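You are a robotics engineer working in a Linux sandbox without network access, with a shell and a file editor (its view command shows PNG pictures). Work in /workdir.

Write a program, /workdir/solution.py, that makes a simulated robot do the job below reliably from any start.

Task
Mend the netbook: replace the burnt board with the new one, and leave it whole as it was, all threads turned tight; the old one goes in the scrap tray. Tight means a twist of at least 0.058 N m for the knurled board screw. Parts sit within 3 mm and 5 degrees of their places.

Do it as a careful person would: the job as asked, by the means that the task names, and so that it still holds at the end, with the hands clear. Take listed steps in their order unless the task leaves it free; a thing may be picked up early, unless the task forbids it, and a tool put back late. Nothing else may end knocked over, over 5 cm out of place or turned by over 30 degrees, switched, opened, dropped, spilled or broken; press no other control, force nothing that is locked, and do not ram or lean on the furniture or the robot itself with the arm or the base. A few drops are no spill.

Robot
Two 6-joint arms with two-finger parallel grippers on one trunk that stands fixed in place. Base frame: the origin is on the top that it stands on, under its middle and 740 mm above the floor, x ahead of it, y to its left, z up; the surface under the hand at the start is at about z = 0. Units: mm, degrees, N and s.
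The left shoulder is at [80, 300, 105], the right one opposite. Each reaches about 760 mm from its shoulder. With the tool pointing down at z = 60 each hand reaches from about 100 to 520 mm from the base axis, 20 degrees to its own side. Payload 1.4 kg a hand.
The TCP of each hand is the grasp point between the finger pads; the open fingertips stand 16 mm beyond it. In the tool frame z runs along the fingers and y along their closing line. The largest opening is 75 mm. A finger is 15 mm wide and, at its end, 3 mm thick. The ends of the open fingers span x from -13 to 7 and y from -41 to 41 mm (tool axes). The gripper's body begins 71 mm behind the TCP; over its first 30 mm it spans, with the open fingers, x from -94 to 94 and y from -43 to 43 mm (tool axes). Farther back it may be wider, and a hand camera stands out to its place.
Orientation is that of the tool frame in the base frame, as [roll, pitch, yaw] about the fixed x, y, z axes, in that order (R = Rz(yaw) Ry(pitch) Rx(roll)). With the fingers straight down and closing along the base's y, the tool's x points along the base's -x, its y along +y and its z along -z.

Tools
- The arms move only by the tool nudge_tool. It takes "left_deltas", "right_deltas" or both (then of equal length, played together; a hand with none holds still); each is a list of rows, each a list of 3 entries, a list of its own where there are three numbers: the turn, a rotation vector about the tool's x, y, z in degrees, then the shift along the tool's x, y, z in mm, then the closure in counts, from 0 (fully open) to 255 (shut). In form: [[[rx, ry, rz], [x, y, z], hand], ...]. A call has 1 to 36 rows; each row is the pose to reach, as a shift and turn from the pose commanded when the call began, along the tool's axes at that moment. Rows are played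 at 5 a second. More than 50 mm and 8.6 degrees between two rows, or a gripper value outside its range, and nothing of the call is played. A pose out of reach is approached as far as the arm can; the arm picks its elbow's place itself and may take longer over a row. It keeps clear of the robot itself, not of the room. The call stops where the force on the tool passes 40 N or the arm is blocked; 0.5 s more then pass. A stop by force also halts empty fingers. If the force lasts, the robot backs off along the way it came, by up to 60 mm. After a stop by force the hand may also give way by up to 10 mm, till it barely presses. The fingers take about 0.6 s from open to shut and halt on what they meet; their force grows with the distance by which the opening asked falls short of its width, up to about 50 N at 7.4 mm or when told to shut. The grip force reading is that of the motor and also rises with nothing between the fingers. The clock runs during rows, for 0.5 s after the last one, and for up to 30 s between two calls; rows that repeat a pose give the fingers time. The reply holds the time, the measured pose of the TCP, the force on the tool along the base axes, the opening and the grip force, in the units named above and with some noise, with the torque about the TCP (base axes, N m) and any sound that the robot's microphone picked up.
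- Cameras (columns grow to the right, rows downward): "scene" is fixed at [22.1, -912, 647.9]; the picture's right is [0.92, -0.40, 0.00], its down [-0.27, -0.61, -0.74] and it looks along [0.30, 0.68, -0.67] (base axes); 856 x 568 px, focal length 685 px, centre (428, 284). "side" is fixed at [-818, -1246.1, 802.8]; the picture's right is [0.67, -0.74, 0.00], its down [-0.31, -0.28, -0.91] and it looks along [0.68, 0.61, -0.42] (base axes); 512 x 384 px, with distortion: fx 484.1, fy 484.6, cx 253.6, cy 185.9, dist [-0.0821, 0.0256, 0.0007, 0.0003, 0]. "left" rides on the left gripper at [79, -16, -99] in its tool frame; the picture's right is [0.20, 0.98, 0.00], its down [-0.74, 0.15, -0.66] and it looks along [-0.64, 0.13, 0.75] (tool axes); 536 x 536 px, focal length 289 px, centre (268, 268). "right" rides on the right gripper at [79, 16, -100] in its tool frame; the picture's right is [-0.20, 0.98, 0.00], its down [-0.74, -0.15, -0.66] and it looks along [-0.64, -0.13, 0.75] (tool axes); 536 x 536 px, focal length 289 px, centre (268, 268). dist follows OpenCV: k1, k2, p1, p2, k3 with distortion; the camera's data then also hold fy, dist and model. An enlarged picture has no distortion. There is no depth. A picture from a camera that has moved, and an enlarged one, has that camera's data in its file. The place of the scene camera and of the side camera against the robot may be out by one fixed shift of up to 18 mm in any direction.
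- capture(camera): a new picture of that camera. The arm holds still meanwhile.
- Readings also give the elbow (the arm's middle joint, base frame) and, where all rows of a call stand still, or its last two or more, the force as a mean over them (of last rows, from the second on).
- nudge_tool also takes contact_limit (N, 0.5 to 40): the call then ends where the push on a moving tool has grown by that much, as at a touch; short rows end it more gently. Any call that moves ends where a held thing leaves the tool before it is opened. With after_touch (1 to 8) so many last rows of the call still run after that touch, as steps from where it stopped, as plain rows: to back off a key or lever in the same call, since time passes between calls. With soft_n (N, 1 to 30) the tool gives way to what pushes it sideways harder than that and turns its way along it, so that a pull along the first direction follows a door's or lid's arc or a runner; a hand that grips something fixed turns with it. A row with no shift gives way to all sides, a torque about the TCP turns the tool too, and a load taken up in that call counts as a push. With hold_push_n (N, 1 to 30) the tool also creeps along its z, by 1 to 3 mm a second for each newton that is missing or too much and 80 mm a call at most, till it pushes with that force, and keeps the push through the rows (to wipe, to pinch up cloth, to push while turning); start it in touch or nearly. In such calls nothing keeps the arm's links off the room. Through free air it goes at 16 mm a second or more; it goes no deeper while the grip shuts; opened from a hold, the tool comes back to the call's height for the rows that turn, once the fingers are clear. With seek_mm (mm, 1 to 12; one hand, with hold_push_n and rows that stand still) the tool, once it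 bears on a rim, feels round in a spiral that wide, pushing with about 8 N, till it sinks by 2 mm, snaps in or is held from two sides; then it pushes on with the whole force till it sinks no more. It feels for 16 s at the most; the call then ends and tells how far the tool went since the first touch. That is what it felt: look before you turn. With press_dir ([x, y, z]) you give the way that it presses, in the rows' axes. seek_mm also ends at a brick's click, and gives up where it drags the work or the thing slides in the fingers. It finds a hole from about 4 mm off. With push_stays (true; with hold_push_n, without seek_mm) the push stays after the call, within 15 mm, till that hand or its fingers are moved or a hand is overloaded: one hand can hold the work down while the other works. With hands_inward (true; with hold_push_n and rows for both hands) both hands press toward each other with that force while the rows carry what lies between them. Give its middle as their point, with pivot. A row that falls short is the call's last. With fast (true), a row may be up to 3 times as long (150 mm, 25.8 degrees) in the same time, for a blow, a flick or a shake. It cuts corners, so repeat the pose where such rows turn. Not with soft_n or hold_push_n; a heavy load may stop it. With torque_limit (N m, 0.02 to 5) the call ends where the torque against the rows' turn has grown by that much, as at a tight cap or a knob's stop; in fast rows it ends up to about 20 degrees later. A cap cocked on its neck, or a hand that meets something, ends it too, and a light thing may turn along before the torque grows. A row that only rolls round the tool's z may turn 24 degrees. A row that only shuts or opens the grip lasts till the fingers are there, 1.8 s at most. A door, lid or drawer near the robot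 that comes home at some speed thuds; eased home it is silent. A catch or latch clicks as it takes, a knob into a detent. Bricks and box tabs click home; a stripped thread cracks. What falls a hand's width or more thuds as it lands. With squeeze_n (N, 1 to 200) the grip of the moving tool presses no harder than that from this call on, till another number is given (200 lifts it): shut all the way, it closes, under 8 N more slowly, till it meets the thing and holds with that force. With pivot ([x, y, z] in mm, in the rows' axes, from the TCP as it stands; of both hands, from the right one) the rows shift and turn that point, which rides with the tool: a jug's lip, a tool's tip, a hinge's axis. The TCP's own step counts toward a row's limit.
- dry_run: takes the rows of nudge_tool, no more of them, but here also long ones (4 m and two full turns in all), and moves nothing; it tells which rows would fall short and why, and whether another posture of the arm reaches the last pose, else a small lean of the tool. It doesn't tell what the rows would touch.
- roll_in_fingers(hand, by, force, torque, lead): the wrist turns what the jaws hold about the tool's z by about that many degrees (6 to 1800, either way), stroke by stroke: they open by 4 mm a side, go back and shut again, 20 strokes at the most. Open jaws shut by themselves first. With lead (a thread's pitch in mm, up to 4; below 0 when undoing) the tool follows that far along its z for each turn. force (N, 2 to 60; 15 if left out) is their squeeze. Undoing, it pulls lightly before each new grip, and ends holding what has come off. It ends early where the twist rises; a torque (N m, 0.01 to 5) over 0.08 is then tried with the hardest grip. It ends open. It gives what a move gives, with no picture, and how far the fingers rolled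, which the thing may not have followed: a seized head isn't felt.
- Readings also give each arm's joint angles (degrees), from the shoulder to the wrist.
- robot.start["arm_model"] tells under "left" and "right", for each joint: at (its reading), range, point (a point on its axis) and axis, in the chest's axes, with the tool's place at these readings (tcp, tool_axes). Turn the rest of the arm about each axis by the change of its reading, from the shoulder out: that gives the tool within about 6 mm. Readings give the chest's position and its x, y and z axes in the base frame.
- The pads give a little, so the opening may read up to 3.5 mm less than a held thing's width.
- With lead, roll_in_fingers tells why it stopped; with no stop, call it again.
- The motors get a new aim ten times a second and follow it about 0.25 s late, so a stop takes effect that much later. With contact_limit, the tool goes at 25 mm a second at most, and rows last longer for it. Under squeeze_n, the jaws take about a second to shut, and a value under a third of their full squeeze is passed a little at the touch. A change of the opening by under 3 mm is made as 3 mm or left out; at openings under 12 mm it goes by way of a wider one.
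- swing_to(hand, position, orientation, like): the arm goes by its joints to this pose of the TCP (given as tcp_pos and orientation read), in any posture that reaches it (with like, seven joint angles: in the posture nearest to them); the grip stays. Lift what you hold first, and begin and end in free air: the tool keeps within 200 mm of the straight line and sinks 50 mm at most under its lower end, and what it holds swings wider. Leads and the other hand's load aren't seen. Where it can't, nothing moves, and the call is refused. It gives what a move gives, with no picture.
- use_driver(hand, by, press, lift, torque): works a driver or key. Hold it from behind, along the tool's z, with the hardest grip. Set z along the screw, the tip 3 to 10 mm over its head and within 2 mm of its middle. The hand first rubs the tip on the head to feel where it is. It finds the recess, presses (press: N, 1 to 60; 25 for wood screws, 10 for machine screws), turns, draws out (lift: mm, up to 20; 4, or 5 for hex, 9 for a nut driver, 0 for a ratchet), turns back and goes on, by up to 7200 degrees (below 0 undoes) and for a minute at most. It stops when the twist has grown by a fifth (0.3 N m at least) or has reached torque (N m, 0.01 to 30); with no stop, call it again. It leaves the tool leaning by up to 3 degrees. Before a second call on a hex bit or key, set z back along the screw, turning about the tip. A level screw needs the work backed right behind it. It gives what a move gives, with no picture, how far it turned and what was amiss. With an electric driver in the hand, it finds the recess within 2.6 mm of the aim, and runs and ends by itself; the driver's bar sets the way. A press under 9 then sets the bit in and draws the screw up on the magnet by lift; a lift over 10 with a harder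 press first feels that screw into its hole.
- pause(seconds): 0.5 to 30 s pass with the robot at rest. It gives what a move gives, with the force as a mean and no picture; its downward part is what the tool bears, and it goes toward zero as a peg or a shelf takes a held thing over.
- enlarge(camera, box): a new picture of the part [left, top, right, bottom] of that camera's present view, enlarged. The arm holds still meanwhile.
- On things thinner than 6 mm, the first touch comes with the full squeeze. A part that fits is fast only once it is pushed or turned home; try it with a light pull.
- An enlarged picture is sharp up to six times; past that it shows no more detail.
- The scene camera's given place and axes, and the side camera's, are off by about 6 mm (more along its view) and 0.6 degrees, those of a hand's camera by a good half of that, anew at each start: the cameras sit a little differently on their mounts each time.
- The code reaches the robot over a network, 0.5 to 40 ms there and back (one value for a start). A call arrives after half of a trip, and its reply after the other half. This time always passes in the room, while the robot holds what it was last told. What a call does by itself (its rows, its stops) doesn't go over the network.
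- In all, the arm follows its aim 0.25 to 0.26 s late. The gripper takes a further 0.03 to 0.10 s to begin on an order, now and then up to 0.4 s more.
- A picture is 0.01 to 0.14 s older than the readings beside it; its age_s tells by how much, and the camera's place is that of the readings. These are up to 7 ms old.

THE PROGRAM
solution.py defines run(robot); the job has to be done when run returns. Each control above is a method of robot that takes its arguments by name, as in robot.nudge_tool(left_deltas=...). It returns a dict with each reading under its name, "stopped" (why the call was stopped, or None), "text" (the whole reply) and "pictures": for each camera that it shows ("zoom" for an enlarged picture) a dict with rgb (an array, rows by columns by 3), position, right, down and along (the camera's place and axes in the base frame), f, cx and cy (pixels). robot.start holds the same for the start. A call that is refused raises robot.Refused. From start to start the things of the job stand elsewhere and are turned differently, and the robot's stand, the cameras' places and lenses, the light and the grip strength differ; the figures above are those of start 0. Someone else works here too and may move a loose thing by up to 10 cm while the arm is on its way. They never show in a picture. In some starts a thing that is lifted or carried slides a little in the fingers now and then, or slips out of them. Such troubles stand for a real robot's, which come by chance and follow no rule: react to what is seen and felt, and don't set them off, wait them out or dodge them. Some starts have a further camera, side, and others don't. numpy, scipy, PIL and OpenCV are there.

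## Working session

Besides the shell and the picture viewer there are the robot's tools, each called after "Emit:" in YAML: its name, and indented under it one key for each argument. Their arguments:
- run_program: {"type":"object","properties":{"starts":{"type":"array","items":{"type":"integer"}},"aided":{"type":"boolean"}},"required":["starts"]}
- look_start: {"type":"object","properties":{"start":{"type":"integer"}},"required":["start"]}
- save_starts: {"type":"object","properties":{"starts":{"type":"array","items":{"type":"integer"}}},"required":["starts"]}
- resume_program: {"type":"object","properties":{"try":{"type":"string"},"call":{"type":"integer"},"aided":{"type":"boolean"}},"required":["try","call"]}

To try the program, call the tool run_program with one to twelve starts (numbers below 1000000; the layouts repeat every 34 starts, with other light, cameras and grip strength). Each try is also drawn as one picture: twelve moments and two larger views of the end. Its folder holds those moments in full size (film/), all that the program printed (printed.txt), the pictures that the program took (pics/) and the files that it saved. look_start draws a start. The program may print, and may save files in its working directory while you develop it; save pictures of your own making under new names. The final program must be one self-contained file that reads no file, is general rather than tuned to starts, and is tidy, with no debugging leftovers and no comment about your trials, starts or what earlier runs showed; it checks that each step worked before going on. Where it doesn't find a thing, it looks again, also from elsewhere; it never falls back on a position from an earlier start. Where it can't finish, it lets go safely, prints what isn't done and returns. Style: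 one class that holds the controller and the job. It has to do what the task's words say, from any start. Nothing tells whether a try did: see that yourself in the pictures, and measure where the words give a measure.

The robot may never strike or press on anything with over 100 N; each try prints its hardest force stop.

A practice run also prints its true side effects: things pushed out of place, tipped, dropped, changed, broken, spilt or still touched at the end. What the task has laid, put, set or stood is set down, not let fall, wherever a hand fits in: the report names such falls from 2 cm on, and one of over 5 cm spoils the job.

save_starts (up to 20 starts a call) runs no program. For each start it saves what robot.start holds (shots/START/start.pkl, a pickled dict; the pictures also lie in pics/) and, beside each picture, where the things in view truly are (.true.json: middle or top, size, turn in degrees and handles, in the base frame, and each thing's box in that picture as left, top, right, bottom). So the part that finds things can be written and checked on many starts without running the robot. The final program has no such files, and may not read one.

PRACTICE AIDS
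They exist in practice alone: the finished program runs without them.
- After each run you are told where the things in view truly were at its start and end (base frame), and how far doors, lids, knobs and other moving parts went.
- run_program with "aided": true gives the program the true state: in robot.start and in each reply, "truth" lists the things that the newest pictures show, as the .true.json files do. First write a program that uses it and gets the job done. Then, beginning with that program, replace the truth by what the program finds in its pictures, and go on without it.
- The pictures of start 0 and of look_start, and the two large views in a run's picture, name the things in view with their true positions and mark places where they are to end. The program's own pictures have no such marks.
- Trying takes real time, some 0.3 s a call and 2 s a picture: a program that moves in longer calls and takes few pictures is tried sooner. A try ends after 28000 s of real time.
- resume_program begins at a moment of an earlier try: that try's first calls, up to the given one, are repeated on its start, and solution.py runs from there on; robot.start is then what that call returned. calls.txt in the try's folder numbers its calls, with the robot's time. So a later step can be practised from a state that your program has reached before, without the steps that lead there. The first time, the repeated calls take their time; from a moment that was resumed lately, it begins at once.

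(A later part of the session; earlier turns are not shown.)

```bash
cd /workdir && cat src/c_vision.py
```

```text
# ------------------------------------------------------------------------------------ vision

def make_view(picture, camera):
    """A picture with its gradients, its camera's pose and a mask of what is hidden in it."""
    image = cv2.GaussianBlur(np.asarray(picture['rgb'], np.float32), (0, 0), 0.7)
    return SimpleNamespace(
        image=image, camera=camera, f=picture['f'], centre=np.array([picture['cx'], picture['cy']]) - 0.5,
        du=cv2.Scharr(image, -1, 1, 0) / 32, dv=cv2.Scharr(image, -1, 0, 1) / 32,
        hidden=np.zeros(image.shape[:2], np.uint8))


def project(view, points):
    """The pixels and the depths of points."""
    local = apply(inv(view.camera), points)
    depth = np.maximum(local[..., 2], 1.0)
    return view.centre + view.f * local[..., :2] / depth[..., None], depth


def sample(image, pixels, outside=0):
    shape = pixels.shape[:-1] + image.shape[2:]
    if not pixels.size:
        return np.zeros(shape)
    grid = np.clip(pixels, -9999, 9999).astype(np.float32).reshape(len(pixels), -1, 2)
    return cv2.remap(image, grid, None, cv2.INTER_LINEAR, borderValue=(outside,) * 4).reshape(shape)


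def hide(view, points, margin=1.0):
    """Mask the hull of these points, and a margin in mm round it."""
    pixels, depth = project(view, points)
    hull = cv2.convexHull(np.clip(pixels, -9999, 9999).round().astype(np.int32))
    cv2.fillConvexPoly(view.hidden, hull, 255)
    cv2.polylines(view.hidden, [hull], True, 255, max(1, int(2 * margin * view.f / max(depth.max(), 50))))


def behind(view, things):
    """A copy of the view in which these things hide what lies behind them."""
    copy = SimpleNamespace(**vars(view))
    copy.hidden = view.hidden.copy()
    for item in things:
        for solid in item.solids:
            hide(copy, apply(item.pose, solid))
    return copy


def in_sight(view, outline, pose):
    """The rows of an outline that can be seen, with their pixels, outward normals and pixels per mm."""
    points, tangents = apply(pose, outline[:, :3]), outline[:, 3:6] @ pose[:3, :3].T
    pixels, depth = project(view, points)
    along = project(view, points + 0.1 * tangents)[0] - pixels
    normals = along[:, ::-1] * (-1, 1) / (norm(along, axis=1, keepdims=True) + 1e-9)
    away = np.sum(np.cross(tangents, pose[:3, 2]) * (points - view.camera[:3, 3]), axis=1)
    seen = (depth > 20) & (away * outline[:, 9] >= 0) & (sample(view.hidden, pixels, 255) == 0)
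    return outline[seen], pixels[seen], normals[seen], view.f / depth[seen]


def edge_offsets(view, colours, pixels, normals, reach):
    """How many pixels along each normal the best fitting edge lies, and whether there is one."""
    steps = np.arange(-np.ceil(reach.max()) - 1, np.ceil(reach.max()) + 1.1, 0.5)
    probes = pixels[:, None] + steps[:, None] * normals[:, None]
    du, dv = (np.einsum('nsc,nc->ns', sample(g, probes), colours) for g in (view.du, view.dv))
    across = -(du * normals[:, :1] + dv * normals[:, 1:])
    askew = np.abs(du * normals[:, 1:] - dv * normals[:, :1])
    faint = 1.2 + 0.015 * sample(view.image, probes).mean(axis=2)
    peak = ((across >= np.roll(across, 1, 1)) & (across >= np.roll(across, -1, 1)) & (across > faint)
            & (askew < 0.6 * across) & (np.abs(steps) <= reach[:, None]) & (sample(view.hidden, probes, 255) == 0))
    merit = np.where(peak, np.sqrt(np.abs(across)) * (1 - 0.5 * (steps / reach[:, None]) ** 2), 0)
    rows, best = np.arange(len(pixels)), np.clip(merit.argmax(axis=1), 2, len(steps) - 3)
    before, at, after = (across[rows, best + k] for k in (-2, 0, 2))
    fraction = np.clip(0.5 * (before - after) / np.minimum(before - 2 * at + after, -1e-6), -0.7, 0.7)
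    return steps[best] + fraction, peak.any(axis=1)


def fit(view, outline, guess, slack, reach, pivot=None, detail=0.8, shift=(0, 0)):
    """Fit an outline to the picture, starting from a guess of its pose, moved by the shift.

    slack is how far the guess may be off (mm and degrees, or all six) about the pivot, reach how
    far an edge is sought at first, and detail how far at last. A seventh unknown is the glare that
    widens what is bright. The result has the pose, the count of points that lie on an edge, and
    their share of those in sight.
    """
    pivot = guess[:3, 3] if pivot is None else pivot
    prior = np.diag(np.r_[np.repeat(slack, 6 // len(slack)), 0.15] ** -2)
    result = SimpleNamespace(pose=flat(*shift) @ guess, count=0, share=0.0)
    step = np.r_[shift, np.zeros(5)]
    for span in [*np.geomspace(reach, detail, 2 + int(2.5 * np.log(reach / detail))), detail]:
        rows, pixels, normals, scale = in_sight(view, outline, result.pose)
        if len(rows) < 8:
            result.count, result.share = 0, 0.0
            break
        offsets, found = edge_offsets(view, rows[:, 6:9], pixels, normals, np.maximum(span * scale, 1.5))
        edges = pixels + offsets[:, None] * normals
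        fuzz = np.maximum(detail / 3.2, 0.5 / scale)
        glare = rows[:, 6:9].sum(axis=1) / scale
        for _ in range(3):
            points = apply(result.pose, rows[:, :3])
            pixels = project(view, points)[0]
            miss = np.sum((edges - pixels) * normals, axis=1) / scale - glare * step[6]
            pull = np.c_[normals, -np.sum(normals * (pixels - view.centre), axis=1) / view.f] @ view.camera[:3, :3].T
            slope = np.c_[pull, np.radians(np.cross(points - pivot - step[:3], pull)), glare]
            spread = np.maximum(fuzz, span / 3)
            weight = found / (spread * (1 + (miss / spread) ** 2)) ** 2
            information = prior + slope.T @ (slope * weight[:, None])
            step += np.linalg.solve(information, slope.T @ (weight * miss) - prior @ step)
            result.pose = rigid(pivot + step[:3], step[3:6]) @ rigid(-pivot) @ guess
        result.count = int(np.sum(found & (np.abs(miss) < 1.6 * fuzz)))
        result.share = result.count / len(rows)
    return result


def best_fit(view, outline, guess, slack, reach, pivot=None, detail=0.8):
    """Fit an outline from several starts round the guess, unless nearly all of it lies on edges at once."""
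    best = fit(view, outline, guess, slack, reach, pivot, detail)
    for x, y, scale in ((1, 0, 1), (-1, 0, 1), (0, 1, 1), (0, -1, 1), (0, 0, 2.5)):
        if best.share < 0.95:
            found = fit(view, outline, guess, np.multiply(slack, scale), reach * scale, pivot, detail,
                        (x * reach, y * reach))
            if found.count > 1.06 * best.count:
                best = found
    return best


def top_view(view, height, middle, radius, cell):
    """The picture as seen from above at this height (rows: x, columns: y), and where it is valid."""
    axis = np.arange(-radius, radius + cell / 2, cell)
    grid = np.stack(np.broadcast_arrays(middle[0] + axis[:, None], middle[1] + axis, height), axis=-1)
    pixels, depth = project(view, grid)
    return sample(view.image, pixels), (depth > 20) & (sample(view.hidden, pixels, 255) == 0)


def candidates(view, outline, z, face, middle, radius, yaws, count=3, cell=2.0):
    """The level poses at height z whose outline best matches the picture, seen from above."""
    pad = int(norm(outline[:, :2], axis=1).max() / cell) + 2
    size = 2 * int(radius / cell) + 1
    image, valid = top_view(view, z + face, middle, (size // 2 + pad) * cell, cell)
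    valid = cv2.erode(valid.astype(np.uint8), np.ones((5, 5), np.uint8))
    image = cv2.GaussianBlur(image, (0, 0), 0.7)
    outline = outline[::max(1, len(outline) // 160)]
    colours, colour_of = np.unique(outline[:, 6:9], axis=0, return_inverse=True)
    maps = []
    for colour in colours:
        channel = image @ colour.astype(np.float32)
        dx, dy = cv2.Scharr(channel, -1, 0, 1) / 32, cv2.Scharr(channel, -1, 1, 0) / 32
        strength = np.hypot(dx, dy)
        strength = valid * np.clip(strength / (2 + 0.04 * image.mean(axis=2)) - 0.3, 0, 1)
        heading = np.arctan2(-dx, dy)
        for k in range(16):
            match = strength * np.maximum(np.cos(heading - k * np.pi / 8), 0) ** 6
            match = cv2.GaussianBlur(cv2.dilate(match.astype(np.float32), np.ones((3, 3))), (0, 0), 0.8)
            maps.append(match - 0.7 * cv2.blur(match, (15, 15)))
    peaks = []
    for yaw in yaws:
        turned = placed(flat(yaw=yaw), outline)
        starts = np.round(turned[:, :2] / cell).astype(int) + pad
        headings = np.round(np.arctan2(turned[:, 4], turned[:, 3]) * 8 / np.pi).astype(int) % 16
        score = np.zeros((size, size), np.float32)
        for (i, j), k in zip(starts, 16 * colour_of.ravel() + headings):
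            score += maps[k][i:i + size, j:j + size]
        for _ in range(2):
            i, j = np.unravel_index(score.argmax(), score.shape)
            peaks.append((score[i, j], middle[0] + (i - size // 2) * cell, middle[1] + (j - size // 2) * cell, yaw))
            score[max(0, i - 6):i + 7, max(0, j - 6):j + 7] = 0
    poses = []
    for _, x, y, yaw in sorted(peaks, reverse=True):
        if len(poses) < count and all(norm(gap(flat(x, y, z, yaw), other)) > 13 for other in poses):
            poses.append(flat(x, y, z, yaw))
    return poses


def tint(colours):
    """Green against red and against blue, which a shadow hardly changes."""
    levels = np.log(colours + 8)
    return levels[..., 1:2] - levels[..., ::2]


def tint_at(view, points, average=np.mean):
    """The average tint at these points; not a number where most of them are out of sight."""
    pixels = project(view, points)[0]
    pixels = pixels[sample(view.hidden, pixels, 255) == 0]
    return average(tint(sample(view.image, pixels)), axis=0) if len(pixels) > 0.3 * len(points) else np.full(2, np.nan)


def stands_out(view, pose):
    """How much of the silhouette of a screw that lies at this pose is told by colour and roughness (0 to 1)."""
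    x, y, _ = grid = np.mgrid[-9:16.1:0.5, -8.5:8.6:0.5, 5:6][..., 0]
    colours = np.log(sample(view.image, project(view, apply(pose, np.moveaxis(grid, 0, 2)))[0]) + 10)
    roughness = cv2.blur(np.abs(np.gradient(colours[..., 0], axis=1)), (3, 3))
    shape = sum((x >= start) & (x < end) & (np.abs(y) <= radius) for start, end, radius, _ in PROFILE).ravel()
    signs = np.dstack([colours, roughness, np.ones_like(x)]).reshape(x.size, -1)
    return np.var(signs @ np.linalg.lstsq(signs, shape, rcond=None)[0]) / np.var(shape)


def find_cross(view, guess, radius):
    """The pose of a screw's head near this one, from the cross in its top, or None."""
    local = SimpleNamespace(**{**vars(view), 'camera': inv(guess) @ view.camera})
    fits = [fit(local, SCREW['outline'], pose, (0.4, 0.4, 0.4, 0.01, 0.01, 10), 0.45, detail=0.25)
            for pose in candidates(local, SCREW['outline'], 0, 0, (0, 0), radius, range(-45, 45, 6), 2, 0.18)]
    best = max(fits, key=lambda found: found.count)
    return guess @ best.pose if best.count > 0.6 * len(SCREW['outline']) else None
```

```bash
cd /workdir && cat src/d_control.py src/e_looking.py
```

```text
# ----------------------------------------------------------------------------- robot and job

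MOVING_JOINTS = [0, 1, 3, 4, 5, 6]
WIDEST, ROUND_HEAD = 75.0, 19.0   # openings of the fingers
CRUISE, CLEARANCE = 64.0, 48.0    # the heights of the tool and of all it carries, on their way
STROKE = 225.0                    # the wrist's turn for each grip on a screw
OFF_BOARD = 3.0                   # how much higher the fingers turn when no screw bears them up
SLANT = 40.0                      # how far the hand can lean either way with its fingertips at the table
MAP_RADIUS, MAP_CELL = 480, 4     # the map of bare table round the shoulder
BESIDE = (0, 4.2)                 # where a screw's tip feels for the surface, and then for its hole
SEARCH = [(0, 0), (0, 0), (0.9, 0), (-0.9, 0), (0, 0.9), (0, -0.9), (1.8, 0), (-1.8, 0)]
# Places to look at, by their distance and bearing from the shoulder, which together show the whole work area.
LOOKOUTS = [(430, 30), (390, 50), (340, 66), (220, 62), (230, 25), (400, -50), (280, -70), (195, -70),
            (195, -115), (310, -105)]
MORE_LOOKOUTS = [(410, -80), (520, -35), (200, -30), (300, -10), (520, 42), (520, 60)]


class NetbookRepair:
    """The controller of the right arm, and the job."""

    def __init__(self, robot):
        self.robot = robot
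        start = robot.start
        model = start['arm_model']['right']
        chest = rigid(start['chest position'])
        chest[:3, :3] = Rotation.from_matrix(np.transpose(start['chest axes'])).as_matrix()
        axes = np.array(model['axis'])[MOVING_JOINTS] @ chest[:3, :3].T
        self.axes = axes / norm(axes, axis=1, keepdims=True)
        self.anchors = apply(chest, model['point'])[MOVING_JOINTS]
        self.ranges = np.array(model['range'])[MOVING_JOINTS]
        self.home_joints = np.array(model['at'])[MOVING_JOINTS]
        self.home = chest @ self.frame(model['tcp'], model['tool_axes'])
        self.take(start)
        self.command = self.read
        self.opening = WIDEST
        picture = start['pictures']['right']
        self.lens = {key: picture[key] for key in ('f', 'cx', 'cy')}
        self.mount = inv(self.read) @ self.frame(picture['position'],
                                                 [picture[key] for key in ('right', 'down', 'along')])
        self.base = np.eye(4)
        self.offsets = np.zeros(6)
        self.play = np.zeros(6)
        self.sag = np.zeros(6)
        self.samples = []
        self.table_tint = None
        self.map_middle = None
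        self.bare = np.zeros((2 * MAP_RADIUS // MAP_CELL + 1,) * 2, bool)
        self.netbook = thing('netbook', {'outline': CASE}, pose=np.eye(4))
        self.battery = thing('battery', BATTERY, pose=BATTERY['seat'], seated=True)
        self.cooler = thing('cooler', COOLER, pose=COOLER['seat'], seated=True)
        self.burnt = thing('burnt board', BOARD, pose=BOARD['seat'], seated=True)
        self.new = thing('new board', BOARD)
        self.parts = [self.battery, self.cooler, self.burnt, self.new]
        self.rack, self.tray = thing('screw rack', RACK), thing('scrap tray', TRAY)
        self.screws = [thing(name + ' screw', SCREW, index=index)
                       for index, name in enumerate(('first', 'second', 'third'))]
        self.fallen = thing('fallen screw', FALLEN)
        self.load, self.grip, self.held_width = None, None, 0

    # ------------------------------------------------------------------------ kinematics

    @staticmethod
    def frame(position, axes):
        return rigid(position, Rotation.from_matrix(np.transpose(axes)).as_rotvec(degrees=True))

    def chain(self, joints):
        """The tool's pose in the base frame at these joint angles, and its change per degree of each."""
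        pose, axes, anchors = np.eye(4), [], []
        for axis, anchor, angle in zip(self.axes, self.anchors, joints - self.home_joints):
            axes.append(pose[:3, :3] @ axis)
            anchors.append(apply(pose, anchor))
            pose = pose @ rigid(anchor, axis * angle) @ rigid(-anchor)
        pose = pose @ self.home
        return pose, np.c_[np.radians(np.cross(axes, pose[:3, 3] - anchors)), axes].T

    def solve(self, pose, seed=None):
        """The joint angles for a tool pose in the base frame; the seed, if any, where the arm is too short."""
        x, y, _ = apply(pose @ inv(self.home), self.anchors[5]) - self.anchors[0]
        swing = np.degrees(np.arctan2(y, x))
        joints = np.array((swing, 20, 90, 70, 90, wrap(swing - yaw_of(pose))) if seed is None else seed, float)
        for _ in range(30):
            reached, slope = self.chain(joints)
            miss = gap(pose, reached)
            if norm(miss) < 1e-3:
                return joints
            step = np.linalg.solve(slope.T @ slope + 1e-5 * np.eye(6), slope.T @ miss)
            joints += step / max(1, np.abs(step).max() / 20)
        if seed is None:
            raise RuntimeError('a pose is out of reach')
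        return seed

    def joints_for(self, target):
        """The readings of the joints at which the hand truly has this pose."""
        return self.solve(inv(self.base) @ target) - self.offsets - self.play

    def freedom(self, target):
        """How many degrees the joint that is nearest to its end has left at this pose."""
        try:
            joints = self.joints_for(target)
        except RuntimeError:
            return -90.0
        return min(np.min(joints - self.ranges[:, 0]), np.min(self.ranges[:, 1] - joints), joints[2] - 25)

    @property
    def hand(self):
        """The true pose of the tool."""
        return self.base @ self.chain(self.joints + self.offsets + self.play)[0]

    @property
    def shoulder(self):
        return apply(self.base, self.anchors[0])[:2]

    def bearing(self, point):
        x, y = point[:2] - self.shoulder
        return np.degrees(np.arctan2(y, x))

    def polar(self, pose):
        """A tool pose as distance and bearing from the shoulder, height, yaw from that bearing, and lean."""
        bearing = self.bearing(pose[:3, 3])
        lean = gap(inv(downward(0, 0, 0, yaw_of(pose))) @ pose, np.eye(4))[3:]
        return np.r_[norm(pose[:2, 3] - self.shoulder), bearing, pose[2, 3], wrap(yaw_of(pose) - bearing), lean]

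    def from_polar(self, radius, bearing, z, turn=0, *lean):
        return flat(*self.shoulder, 0, bearing) @ downward(radius, 0, z, turn) @ rigid(turn=lean or (0, 0, 0))

    def learn(self, hand):
        """Take in that the tool truly has this pose: refit the joints' zeros and the robot's place."""
        if all(norm(self.joints - joints) > 6 for joints, _ in self.samples):
            self.samples.append((self.joints, hand))
            trust = np.array([2, 2, 3, 6, 6, 6.0])
            prior = np.c_[np.diag([1, 1, 0.7, 0.3, 0.5, 0.5]), np.zeros((6, 4))]
            for _ in range(3):
                slopes, misses = [prior], [-prior[:, :6] @ self.offsets]
                for joints, seen in self.samples:
                    pose, slope = self.chain(joints + self.offsets)
                    slopes.append(trust[:, None] * np.c_[slope, np.eye(6, 3), slope[:, 0]])
                    misses.append(trust * gap(inv(self.base) @ seen, pose))
                step = np.linalg.lstsq(np.vstack(slopes), np.concatenate(misses), rcond=None)[0]
                self.offsets = self.offsets + step[:6]
                self.base = (self.base @ rigid(self.anchors[0] + step[6:9], self.axes[0] * step[9])
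                             @ rigid(-self.anchors[0]))
        self.settle(hand)

    def settle(self, hand):
        """Put what the arm's model doesn't explain of this true pose down to the play in its gears."""
        modelled = self.joints + self.offsets
        self.play = self.solve(inv(self.base) @ hand, modelled) - modelled

    # ---------------------------------------------------------------------------- motion

    def take(self, reply):
        self.reply = reply
        turn = Rotation.from_euler('xyz', reply['right_orientation'], degrees=True).as_rotvec(degrees=True)
        self.read = rigid(reply['right_tcp_pos'], turn)
        self.joints = self.solve(self.read, np.array(reply['right_joint angles'])[MOVING_JOINTS])
        self.width = reply['right_width']
        self.upthrust = reply['right_contact_force'][2]

    def rows(self, poses):
        """The rows that lead through these poses of the readings' frame; their turns count on past half a turn."""
        closure = int(round(255 * (1 - self.opening / WIDEST)))
        rows, before = [], np.zeros(3)
        for pose in poses:
            shift, turn = np.split(gap(inv(self.command) @ pose, np.eye(4)), 2)
            before = turn * (1 - 360 / norm(turn)) if norm(turn - before) > 180 else turn
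            rows.append([before.round(3).tolist(), shift.round(3).tolist(), closure])
        return rows

    def send(self, poses, **limits):
        """Play these poses. A lost load is an error, and so is a stop unless a torque limit asks for it."""
        for first in range(0, len(poses), 36):
            batch = poses[first:first + 36]
            self.take(self.robot.nudge_tool(right_deltas=self.rows(batch), **limits))
            stop = self.reply['stopped']
            if 'out of reach' in self.reply['text'] and norm(gap(batch[-1], self.read)) > 12:
                stop = stop or 'a pose is out of reach'
            self.command = self.read if stop else batch[-1]
            if self.load:
                self.load.pose = self.hand @ self.grip
                if self.width < self.held_width - 3:
                    lost, self.load = self.load, None
                    raise RuntimeError('the %s slipped out of the fingers' % lost.name)
            if stop and 'torque_limit' not in limits:
                raise RuntimeError(stop)

    @property
    def lag(self):
        """By how much each joint trails its command."""
        return self.solve(self.command, self.joints + self.sag) - self.joints

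    @staticmethod
    def straight(start, end, stride):
        step = gap(end, start)
        count = int(max(norm(step[:3]) / stride, norm(step[3:]) / 7)) + 1
        return [moved(start, step * k / count) for k in range(1, count + 1)]

    def aim_for(self, target, lead=0):
        """The pose to command so that the hand truly gets to the target."""
        return self.chain(np.clip(self.joints_for(target) + self.sag + lead, *self.ranges.T))[0]

    def move(self, target, stride=10.0):
        """Go in a straight line, at most a stride in each row."""
        self.send(self.straight(self.command, self.aim_for(target), stride))

    def creep(self, target):
        """Make a small correction, leading each joint by what its friction holds it back."""
        needed = self.solve(self.aim_for(target), self.joints) - self.sag - self.joints
        drag = self.lag - self.sag
        lead = np.where(drag * needed > 0, drag, 0.55 * drag)
        self.send(self.straight(self.command, self.aim_for(target, np.clip(lead, -1.5, 1.5)), 12))

    def cleared(self, pose):
        """A pose on the way, raised over what lies on the table and pulled back from the leaflet behind the netbook."""
        points = np.vstack([HAND] + ([apply(self.grip, np.vstack(self.load.solids))] if self.load else []))
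        x, _, z = apply(pose, points).T
        lift = max(0, CLEARANCE + (0.5 * tilt_of(self.grip) if self.load else 0) - z.min())
        return flat(min(0, 105 - np.max(x - 0.35 * (z + lift))), 0, lift) @ pose

    def drawn_in(self, pose):
        """A pose on the way, brought nearer if the arm is too short for it."""
        radius, *rest = self.polar(pose)
        while radius > 350 and self.freedom(self.from_polar(radius, *rest)) < 0:
            radius -= 5
        return self.from_polar(radius, *rest)

    def route(self, target):
        """The poses to command so as to go up to a safe height, round the shoulder, and down to the target."""
        up, over = (raised(pose, max(0, CRUISE - pose[2, 3])) for pose in (self.hand, target))
        first, last = self.polar(up), self.polar(over)
        radius, bearing, _, turn = (last - first)[:4]
        count = int(np.abs([radius / 25, bearing / 5, turn / 12, (bearing + turn) / 6.5]).max()) + 1
        swing = [self.from_polar(*place) for place in np.linspace(first, last, count + 1)]
        if self.samples and norm(gap(over, up)[:2]) > 110:
            swing = [self.cleared(pose) for pose in swing]
        poses = [self.command]
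        for pose, stride in [(up, 12), *((pose, 40) for pose in swing), (over, 25), (target, 12)]:
            aim = self.aim_for(pose if pose is target else self.drawn_in(pose))
            if norm(gap(aim, poses[-1])) > 0.01:
                poses += self.straight(poses[-1], aim, stride)
        return poses[1:] + poses[-1:]

    def clears_body(self, target):
        """Whether the arm gets to the target without meeting the robot; close to it, the robot is asked."""
        x, y, _ = apply(inv(self.base), target[:3, 3]) - self.anchors[0]
        if np.hypot(x, y) > 270 and (x > 130 or y < 0) and self.polar(target)[5] < 30:
            return True
        return 'fall short' not in self.robot.dry_run(right_deltas=self.rows(self.route(target)[::-3][::-1]))['text']

    def travel(self, target):
        self.play = np.zeros(6)
        self.send(self.route(target))
        self.sag += 0.15 * (self.lag - self.sag)

    def press(self, push, depth):
        """Go straight down, by depth at the most, until the tool pushes this hard. Tells whether a catch took."""
        floor, idle = self.hand[2, 3] - depth, np.clip(self.upthrust, 0, 4) + 1
        while (self.upthrust < idle + push and self.hand[2, 3] > floor
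               and self.read[2, 3] - self.command[2, 3] < 5 + push):
            self.send([raised(self.command, -1.5)])
            if any(sound in (self.reply.get('heard') or '') for sound in ('snap', 'click')):
                return True
        return False

    def relax(self):
        self.send(self.straight(self.command, self.chain(self.joints + self.sag)[0], 10))

    def fingers(self, opening, **limits):
        self.opening = opening
        self.send([self.command], **limits)

    # --------------------------------------------------------------------------- looking

    def look(self, at=None, zoom=1.0):
        """A picture from the hand, whole or enlarged round a point, with the gripper and the screws masked."""
        hand = self.hand
        if at is None:
            picture = self.robot.capture(camera='right')['pictures']['right']
        else:
            half = np.array([self.lens['cx'], self.lens['cy']])
            local = apply(inv(hand @ self.mount), at)
            middle = np.clip(half + self.lens['f'] * local[:2] / local[2], half / zoom, 2 * half - half / zoom)
            box = np.r_[middle - half / zoom, middle + half / zoom].round().astype(int).tolist()
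            picture = self.robot.enlarge(camera='right', box=box)['pictures']['zoom']
        view = make_view(picture, hand @ self.mount)
        for sign in (-1, 1):
            for part in (FINGER[1:7], np.vstack([FINGER[[0, 1, 6, 7]], FINGER_ROOT])):
                hide(view, apply(hand, finger(part, sign, self.width)))
        hide(view, apply(hand, corners(-43, 0, 104, 130, -95, -69)))
        return behind(view, [screw for screw in self.screws if screw.pose is not None])

    def look_at(self, x, y, turn=0):
        """Go to where this place on the table is in plain view, and take a picture; None if out of reach."""
        for short, lean in product((0, 45, 90), (0, 10, -10, 20, -20, 30, 40)):
            pose = (flat(x, y, 0, self.bearing((x, y))) @ downward(-short, 0, 0, turn) @ rigid(turn=(0, -lean, 0))
                    @ rigid((-10, 0, -110)))
            if self.freedom(pose) > 3 and pose[0, 3] < (100 if lean < 30 else 170) and self.clears_body(pose):
                self.travel(pose)
                if self.opening < WIDEST and not self.load:
                    self.fingers(WIDEST)
                return self.look()
        return None

    def calibrate_camera(self):
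        """Find how the camera sits on the hand, from the outline of the open fingers."""
        view = self.look(apply(self.hand, (0, 0, -10)), 1.6)
        view.camera = self.mount
        view.hidden[:] = 0
        outline, _, normals, _ = in_sight(view, fingers_outline(self.width), np.eye(4))
        shade = cv2.GaussianBlur(np.log(view.image.mean(axis=2) + 10), (0, 0), 2)
        shifts = np.mgrid[-15:15.1:1.5, -9:9.1:1.5, -15:15.1:1.5].reshape(3, -1).T
        pixels = project(view, outline[:, :3] + shifts[:, None])[0]
        contrast = sample(shade, pixels + 5 * normals) - sample(shade, pixels - 5 * normals)
        shift = shifts[np.clip(contrast, -0.5, 0.5).mean(axis=1).argmax()]
        found = fit(view, fingers_outline(self.width), rigid(shift), (10, 0.4), 3, self.mount[:3, 3])
        if found.share > 0.8:
            self.mount = inv(found.pose) @ self.mount
        return found.share > 0.8

    def take_bearings(self, view, landmark, slack=(1.5, 0.7), reach=4):
        """Correct the hand's pose, and the view's, by the netbook or by the rack."""
        outline, share = placed(landmark.pose, landmark.outline), 0.75
        if landmark is self.netbook:
            seated = [part for part in self.parts if part.seated]
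            outline, share = np.vstack([in_sight(behind(view, seated), outline, np.eye(4))[0]]
                                       + [placed(part.pose, part.outline) for part in seated]), 0.4
        found = best_fit(view, outline, np.eye(4), slack, reach, self.hand[:3, 3])
        hand = inv(found.pose) @ self.hand
        landmark.missed = found.share < share or found.count < 40 or norm(gap(hand, self.hand)) > 3 * reach
        if landmark.missed:
            raise RuntimeError('the %s is not seen where it should be' % landmark.name)
        (self.learn if found.count > 350 else self.settle)(hand)
        view.camera = self.hand @ self.mount

    def refit(self, view, item):
        """Correct the pose of a thing that is near where it was last seen, or that has slid in the fingers."""
        guesses = [item.pose]
        if item is self.fallen:
            guesses = candidates(view, item.outline, item.pose[2, 3], item.face, item.pose[:2, 3], 12,
                                 yaw_of(item.pose) + np.arange(-30, 31, 10), 1, 2 * item.grain)
        elif item is self.load:
            guesses += [self.hand @ rigid((0, 0, 18), (0, tilt, 0)) @ rigid((0, 0, -12)) @ self.grip
                        for tilt in (0, -10, 10, -20, 20)]
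        for guess in guesses:
            found = best_fit(view, item.outline, guess, (2 * item.grain, 1.5), 4 * item.grain, detail=0.8 * item.grain)
            if found.share > 0.75 * item.match and found.count >= 30:
                item.pose = found.pose
                return
        raise RuntimeError('the %s is not where it was last seen' % item.name)

    def observe(self, item=None, landmark=None):
        """Take a picture, and correct by it the poses of the load, of the hand against a landmark, and of a thing."""
        view = self.look(apply(self.rack.pose, (0, 0, self.rack.face)), 2.3) if landmark is self.rack else self.look()
        if self.load:
            if hasattr(self.load, 'seat'):
                self.refit(view, self.load)
                self.grip = inv(self.hand) @ self.load.pose
            view = behind(view, [self.load])
        if landmark:
            self.take_bearings(view, landmark)
        if self.load:
            self.load.pose = self.hand @ self.grip
        if item:
            self.refit(view, item)
        return view

    def spot(self, view, item, middle):
        """The pose of a thing that is anywhere near this middle in the picture, or None."""
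        cell, detail = 2 * item.grain, 0.8 * item.grain
        guesses = [pose for z in item.heights for pose in
                   candidates(view, item.outline, z, item.face, middle, 220, item.yaws, max(4, 2 * cell), cell)]
        fits = [fit(view, item.outline, pose, item.slack, min(4 * cell, 14), detail=detail)
                for pose in guesses + [item.pose] * (item.pose is not None)]
        fits = [best_fit(view, item.outline, found.pose, item.slack, 2 * cell, detail=detail)
                for found in fits if found.share > 0.25]
        for found in sorted(fits, key=lambda found: -found.count):
            if (found.share > item.match and found.count > 0.25 * len(item.outline) and -12 < found.pose[2, 3] < 40
                    and self.looks_like(view, item, found.pose)):
                return found.pose
        return None

    def looks_like(self, view, item, pose):
        """The tray is red, and only the new board is as green round its three power chips as elsewhere."""
        if item is self.fallen:
            on_board = np.all(np.abs(pose[:2, 3] - self.new.seat[:2, 3]) < (48, 63))
            in_case = np.all(np.abs(pose[:2, 3]) < (90, 130))
            return abs(pose[2, 3] - item.heights[sum([on_board, in_case])]) < 3 and stands_out(view, pose) > 0.58
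        if item is self.tray:
            walls = apply(pose, rectangle(RED, 0, 0, 124, 150, 14)[:, :3])
            against_red, against_blue = tint_at(view, walls, np.median)
            return against_red < -0.5 and against_blue < 0.4
        if item is self.new or item is self.burnt:
            chips, whole = (tint_at(view, apply(pose, grid.reshape(3, -1).T))[0]
                            for grid in (np.mgrid[-38:-13:2, 12:31:2, 1.6:2], np.mgrid[-46:47:4, -60:61:4, 1.6:2]))
            return chips > 0.23 * whole > 0 if item is self.new else chips < 0.23 * whole
        return True

    def lookouts(self, polar):
        return [self.shoulder + radius * flat(yaw=angle)[:2, 0] for radius, angle in polar]

    def find(self, item):
        """Look for a thing where it was last seen, then farther and farther off, until it is in plain view."""
        places = self.lookouts(LOOKOUTS + MORE_LOOKOUTS)
        if item.pose is not None:
            places += [item.pose[:2, 3] + shift for shift in ((0, 0), (-80, 0), (80, 0), (0, -80), (0, 80))]
        looks = list(product((0, 50, -50), places))
        if item.pose is not None:
            looks.sort(key=lambda look: 2 * abs(look[0]) + norm(look[1] - item.pose[:2, 3]))
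        for turn, place in looks:
            for near in (50, 30, 30):
                view = self.look_at(*place, turn)
                pose = view and self.spot(view, item, place)
                if pose is None:
                    break
                if norm(pose[:2, 3] - place) < near:
                    item.pose = pose
                    return
                place = pose[:2, 3]
        raise RuntimeError('the %s is nowhere to be seen' % item.name)

    def find_rack(self):
        """Find the rack, which stands level and looks the same from both ends."""
        before = 0 if self.rack.pose is None else yaw_of(self.rack.pose)
        self.find(self.rack)
        self.rack.pose = flat(*self.rack.pose[:2, 3], 0, before + wrap(2 * (yaw_of(self.rack.pose) - before)) / 2)
        self.rack.missed = False

    def update_map(self, view):
        """Note where the picture shows bare table."""
        image, valid = top_view(view, 0, self.map_middle, MAP_RADIUS, MAP_CELL)
        bare = valid & (norm(tint(image) - self.table_tint, axis=2) < 0.2)
        cells = np.moveaxis(np.indices(bare.shape), 0, 2) * MAP_CELL - MAP_RADIUS + self.map_middle
        slant = norm(cells - view.camera[:2, 3], axis=2) / view.camera[2, 3]
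        self.bare = np.where(valid & (slant < 0.7), bare, self.bare | bare & (slant < 1.6))

    def room_at(self, points, part, planned=()):
        """How far these points are from all but bare table and this part, with other parts at planned poses."""
        def cells(places):
            return (places[..., :2] - self.map_middle + MAP_RADIUS) / MAP_CELL

        bare = cv2.medianBlur(self.bare.astype(np.uint8), 3)
        known = [(item, item.pose) for item in self.parts + [self.rack, self.tray]
                 if item is not part and item.pose is not None]
        for item, pose in [*known, *planned]:
            hull = cv2.convexHull(cells(apply(pose, np.vstack(item.solids)))[:, ::-1].round().astype(np.int32))
            cv2.fillConvexPoly(bare, hull, 0)
        room = MAP_CELL * cv2.distanceTransform(bare, cv2.DIST_L2, 5)
        return map_coordinates(room, np.moveaxis(cells(points), -1, 0), order=1)
```

```bash
cd /workdir && cat src/f_handling.py src/h_job.py
```

```text
    # -------------------------------------------------------------------- handling parts

    def line_up(self, goal, tolerance, item=None, landmark=None, radius=50):
        """Look and correct until the hand is at the goal, which is a function of what is seen."""
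        for attempt in range(12):
            if self.upthrust > 12:
                raise RuntimeError('the hand has come down on something')
            self.observe(item, landmark)
            miss = gap(goal(), self.hand)
            sideways = norm(miss[:2]) + radius * np.radians(abs(miss[5]))
            if max(sideways, abs(miss[2]) / 2.5, norm(miss[3:5]) / 2.5) < tolerance * (1 + attempt / 6):
                return
            self.creep(goal())
        raise RuntimeError('the hand does not come to rest at its aim')

    def within_reach(self, hand, freedom=2):
        over = raised(hand, max(0, CRUISE - hand[2, 3]))
        return self.freedom(hand) > freedom and self.freedom(over) > freedom and self.clears_body(hand)

    def choose_grip(self, part, pose, goals, leans=(*range(0, 45, 5), -10, -17, -25)):
        """The most upright grip (the tool in the part's axes, and the width) that also reaches a goal."""
        for lean in leans:
            for *place, width in part.grips:
                grip = raised(pinch(*place, lean), 2.5 * (part.fumbles % 3))
                if self.within_reach(pose @ grip) and (not goals or self.goal_for(grip, goals) is not None):
                    return grip, width
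        return None

    def goal_for(self, grip, goals):
        return next((goal for goal in goals if tilt_of(grip) < 18 and self.within_reach(goal @ grip)), None)

    def hold(self, item, width, squeeze):
        self.fingers(0, squeeze_n=squeeze)
        if not -4 < self.width - width < 2:
            self.fingers(width + 8)
            raise RuntimeError('the fingers did not close properly on the %s' % item.name)
        self.load, self.grip, self.held_width = item, inv(self.hand) @ item.pose, self.width
        item.seated, item.fumbles = False, 0

    def let_go(self):
        self.relax()
        self.load = None
        self.fingers(min(self.width + 9, WIDEST))
        self.move(raised(self.hand, 30))

    def pick(self, part, goals=()):
        """Find a part, grip it and lift it clear."""
        if not part.seated:
            self.find(part)
        choice = self.choose_grip(part, part.pose, goals) or self.choose_grip(part, part.pose, ())
        if not choice:
            raise RuntimeError('the %s is out of reach' % part.name)
        grip, width = choice
        part.fumbles += 1
        self.travel(raised(part.pose @ grip, 32))
        self.opening = width + (8 if part.seated and width > 40 else 14)
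        self.observe(part)
        self.move(raised(part.pose @ grip, 15))
        self.line_up(lambda: raised(part.pose @ grip, 15), 1.5, part, radius=20)
        self.move(part.pose @ grip, 5)
        self.line_up(lambda: part.pose @ grip, 0.8, part, radius=20)
        if part is self.fallen:
            self.press(1, 8)
        self.hold(part, width, 35)
        self.move(raised(self.hand, 14), 3)
        self.observe()

    def set_down(self, pose):
        """Lower the load until it rests about at this pose, and let go."""
        part = self.load
        self.move(raised(pose @ inv(self.grip), 6), 6)
        self.press(3, 16)
        self.let_go()
        self.observe(part)

    def free_places(self, part, margin, planned):
        """A part's poses on bare table with this margin round it; first those that are snug and easy to reach."""
        radii, angles = np.mgrid[190:420:9, -135:77:2].reshape(2, -1)
        places = np.array([flat(*self.shoulder, 0, angle) @ flat(radius) for radius, angle in zip(radii, angles)])
        awkward = 0.15 * np.maximum(0, np.abs(radii - 310) - 30) + 0.5 * np.maximum(0, angles - 58)
        worth = (places[:, 0, 3] < 60) & (self.room_at(places[:, :3, 3], part, planned) > margin + 20)
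        turns = [flat(yaw=yaw) for yaw in range(-180, 180, 15)]
        poses = (places[worth, None] @ turns).reshape(-1, 4, 4)
        room = self.room_at(apply(poses, footprint(part)), part, planned)
        least = room.min(axis=1)
        order = np.argsort(np.repeat(awkward[worth], len(turns)) + 0.1 * room.mean(axis=1) - np.minimum(least, 22))
        return poses[order[least[order] > margin]]

    def plan_place(self, parts, goals, margin, planned=()):
        """A free pose for the first part from which it can go to a goal, leaving places for the others; or None."""
        part, *waiting = parts
        tried = []
        for pose in self.free_places(part, margin, planned):
            if (len(tried) < 6 and all(norm(pose[:2, 3] - place) > 35 for place in tried)
                    and (part is not self.load or self.within_reach(pose @ inv(self.grip), 6))
                    and self.choose_grip(part, pose, goals, [0])):
                taken = [*planned, (part, pose)]
                if not waiting or self.plan_place(waiting, [waiting[0].seat], margin, taken) is not None:
                    return pose
                tried.append(pose[:2, 3])
        return None

    def choose_place(self, goals):
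        waiting = [part for part in (self.battery, self.cooler) if part.seated and self.burnt.seated]
        for others, margin in ((waiting, 19), (waiting, 13), ([], 10)):
            pose = self.plan_place([self.load, *others], goals, margin)
            if pose is not None:
                return pose
        raise RuntimeError('there is no free place for the %s' % self.load.name)

    def park(self, goals):
        """Set the load down on the bare table."""
        for _ in range(4):
            pose = self.choose_place(goals)
            self.travel(raised(pose @ inv(self.grip), 42))
            self.update_map(behind(self.observe(), self.parts))
            if self.room_at(apply(pose, footprint(self.load)), self.load).min() > 6:
                return self.set_down(pose)
        raise RuntimeError('the places chosen for the %s were not free' % self.load.name)

    def fetch(self, part, goals):
        """Get a part into the hand so that it can be put at one of the goals, and give that goal."""
        for _ in range(3):
            if not self.load:
                self.pick(part, goals)
            goal = self.goal_for(inv(self.grip), goals)
            if goal is not None:
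                return goal
            self.park(goals)
        raise RuntimeError('no grip brings the %s to its place' % part.name)

    def set_aside(self, part):
        if not self.load:
            self.pick(part, [part.seat] * part.seated)
        self.park([part.seat])

    def covers_rack(self, part):
        if self.rack.pose is None:
            return True
        holes = apply(inv(part.pose) @ self.rack.pose, self.rack.holes)
        return np.all(np.abs(holes) < (75, 90, 50), axis=1).any()

    def clear_rack(self):
        """Move the new board if it lies on the screw rack or hard to reach, and find the rack."""
        begun = self.grip is not None
        if not begun:
            self.find(self.new)
        if begun or self.covers_rack(self.new) or not self.choose_grip(self.new, self.new.pose, [self.new.seat]):
            self.set_aside(self.new)
        self.find_rack()

    def scrap(self):
        """Lay the burnt board in the scrap tray."""
        if not self.load:
            self.find(self.tray)
        goal = self.fetch(self.burnt, [self.tray.pose @ flat(0, 0, 4, yaw) for yaw in (180, 0)])
        inside = inv(self.tray.pose) @ goal
        self.travel(raised(goal @ inv(self.grip), 40))
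        try:
            self.line_up(lambda: raised(self.tray.pose @ inside @ inv(self.grip), 36), 3, self.tray)
        except RuntimeError:
            if self.load:
                self.park(())
            raise
        self.set_down(self.tray.pose @ inside)
        self.observe(self.tray)
        rim = apply(inv(self.tray.pose) @ self.burnt.pose, self.burnt.solids[0])
        if np.any(np.abs(rim) > (68, 81, 16)):
            raise RuntimeError('the burnt board does not lie flat in the tray')

    def is_home(self, part):
        miss = gap(part.pose, part.seat)
        return norm(miss[:2]) < 2.3 and miss[2] < (2.2 if part.push else 1.4) and norm(miss[3:]) < 3

    def install(self, part):
        """Put a part onto its pins or into its guides, and press until its catch takes if it has one."""
        self.fetch(part, [part.seat])
        self.travel(raised(part.seat @ inv(self.grip), 25))
        self.observe(landmark=self.netbook)
        self.move(raised(part.seat @ inv(self.grip), 9), 6)
        self.line_up(lambda: raised(part.seat @ inv(self.grip), 8), 0.7, landmark=self.netbook)
        fast = self.press(4, 14) or not part.push
        self.observe(landmark=self.netbook)
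        if not fast and part.pose[2, 3] - part.seat[2, 3] < 3:
            touching = self.command
            fast = self.press(part.push, 15)
            self.send(self.straight(self.command, touching, 5))
            self.observe(landmark=self.netbook)
        if not (fast and self.is_home(part)):
            raise RuntimeError('the %s did not go home' % part.name)
        self.let_go()
        self.observe(part, self.netbook)
        part.seated = self.is_home(part)
        if not part.seated:
            raise RuntimeError('the %s does not sit in its place' % part.name)

    # ------------------------------------------------------------------------------- job

    def get_ready(self):
        """Calibrate the camera, find the netbook, and calibrate the arm by looking at it from all sides."""
        self.base, self.offsets, self.play, self.samples = np.eye(4), np.zeros(6), np.zeros(6), []
        self.opening = WIDEST
        for radius, angle in ((230, -62), (230, -85), (230, 50), (300, -70)):
            self.travel(self.from_polar(radius, angle, 100, -28))
            if self.calibrate_camera():
                break
        else:
            raise RuntimeError('the camera does not see the fingers clearly')
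        for radius, angle in ((210, 0), (210, 25), (210, -25), (290, 0)):
            self.travel(self.from_polar(radius, angle, 140))
            view = self.look()
            guesses = candidates(view, NETBOOK, 0, 20, self.hand[:2, 3], 180, range(-180, 180, 3))
            found = max((fit(view, NETBOOK, pose, (10, 4), 8, self.hand[:3, 3]) for pose in guesses),
                        key=lambda found: found.count)
            if found.share > 0.5 and found.count > 400:
                break
        else:
            raise RuntimeError('the netbook is nowhere to be seen')
        hand = inv(found.pose) @ self.hand
        self.base = inv(flat(*found.pose[:2, 3], 0, yaw_of(found.pose)))
        self.learn(hand)
        self.map_middle = self.shoulder
        views = []
        for place in ((-20, 0, 125, -45), (20, 20, 80, -90), (0, 0, 70, 0), (0, -40, 70, 45), (0, 60, 100, 90)):
            self.travel(downward(*place))
            views.append(self.look())
            self.take_bearings(views[-1], self.netbook, slack=(4, 2), reach=6)
        ring = rectangle(LIGHT, 0, 0, 230, 310, 0, spacing=5)
        self.table_tint = np.median(np.vstack([tint(sample(view.image, in_sight(view, ring, np.eye(4))[1]))
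                                               for view in views]), axis=0)
        for view in views:
            self.update_map(view)

    def survey(self):
        """Look round for bare table, the tray, the rack and the new board."""
        for place in self.lookouts(LOOKOUTS):
            view = self.look_at(*place)
            if view:
                self.update_map(view)
                for item in (self.new, self.rack, self.tray):
                    if item.pose is None:
                        item.pose = self.spot(view, item, place)

    def inspect(self):
        """Check from above that all parts sit in their places."""
        self.travel(downward(0, 10, 110, -90))
        self.fingers(WIDEST)
        view = self.observe(landmark=self.netbook)
        for part in (self.new, self.cooler, self.battery):
            self.refit(view, part)
            miss = gap(part.pose, part.seat)
            if norm(miss[:3]) > 3 or norm(miss[3:]) > 5:
                raise RuntimeError('the %s is out of its place' % part.name)

    def steps(self):
        steps = [('finding the netbook', self.get_ready),
                 ('looking round', self.survey),
                 ('clearing the screw rack', self.clear_rack),
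                 ('taking the battery out', self.set_aside, self.battery),
                 ('taking the cooler off', self.set_aside, self.cooler)]
        for screw in self.screws:
            steps += [('undoing the ' + screw.name, self.undo, screw),
                      ('storing the ' + screw.name, self.store, screw)]
        steps += [('scrapping the burnt board', self.scrap),
                  ('fitting the new board', self.install, self.new)]
        for screw in self.screws:
            steps += [('setting the ' + screw.name, self.set_screw, screw),
                      ('tightening the ' + screw.name, self.tighten, screw)]
        return steps + [('fitting the cooler', self.install, self.cooler),
                        ('fitting the battery', self.install, self.battery),
                        ('the last check', self.inspect)]

    def attempt(self, name, action, *arguments):
        """Do a step, and again if something goes wrong. Tells whether it worked."""
        for _ in range(6):
            try:
                if self.opening == 0 and not self.load:
                    self.fingers(self.width + 11)
                action(*arguments)
                return True
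            except (RuntimeError, self.robot.Refused) as trouble:
                print('Trouble in %s: %s.' % (name, trouble))
        return False

    def withdraw(self):
        """Set down whatever is still held, and lift the hand clear."""
        if self.load:
            self.press(3, CRUISE + 20)
            self.let_go()
        self.travel(self.from_polar(240, self.bearing(self.hand[:3, 3]), 130))

    def repair(self):
        steps = self.steps()
        while steps and self.attempt(*steps[0]):
            steps.pop(0)
        self.attempt('withdrawing', self.withdraw)
        print('Not done: %s.' % ', '.join(step[0] for step in steps) if steps else 'The netbook is mended.')


def run(robot):
    NetbookRepair(robot).repair()
```

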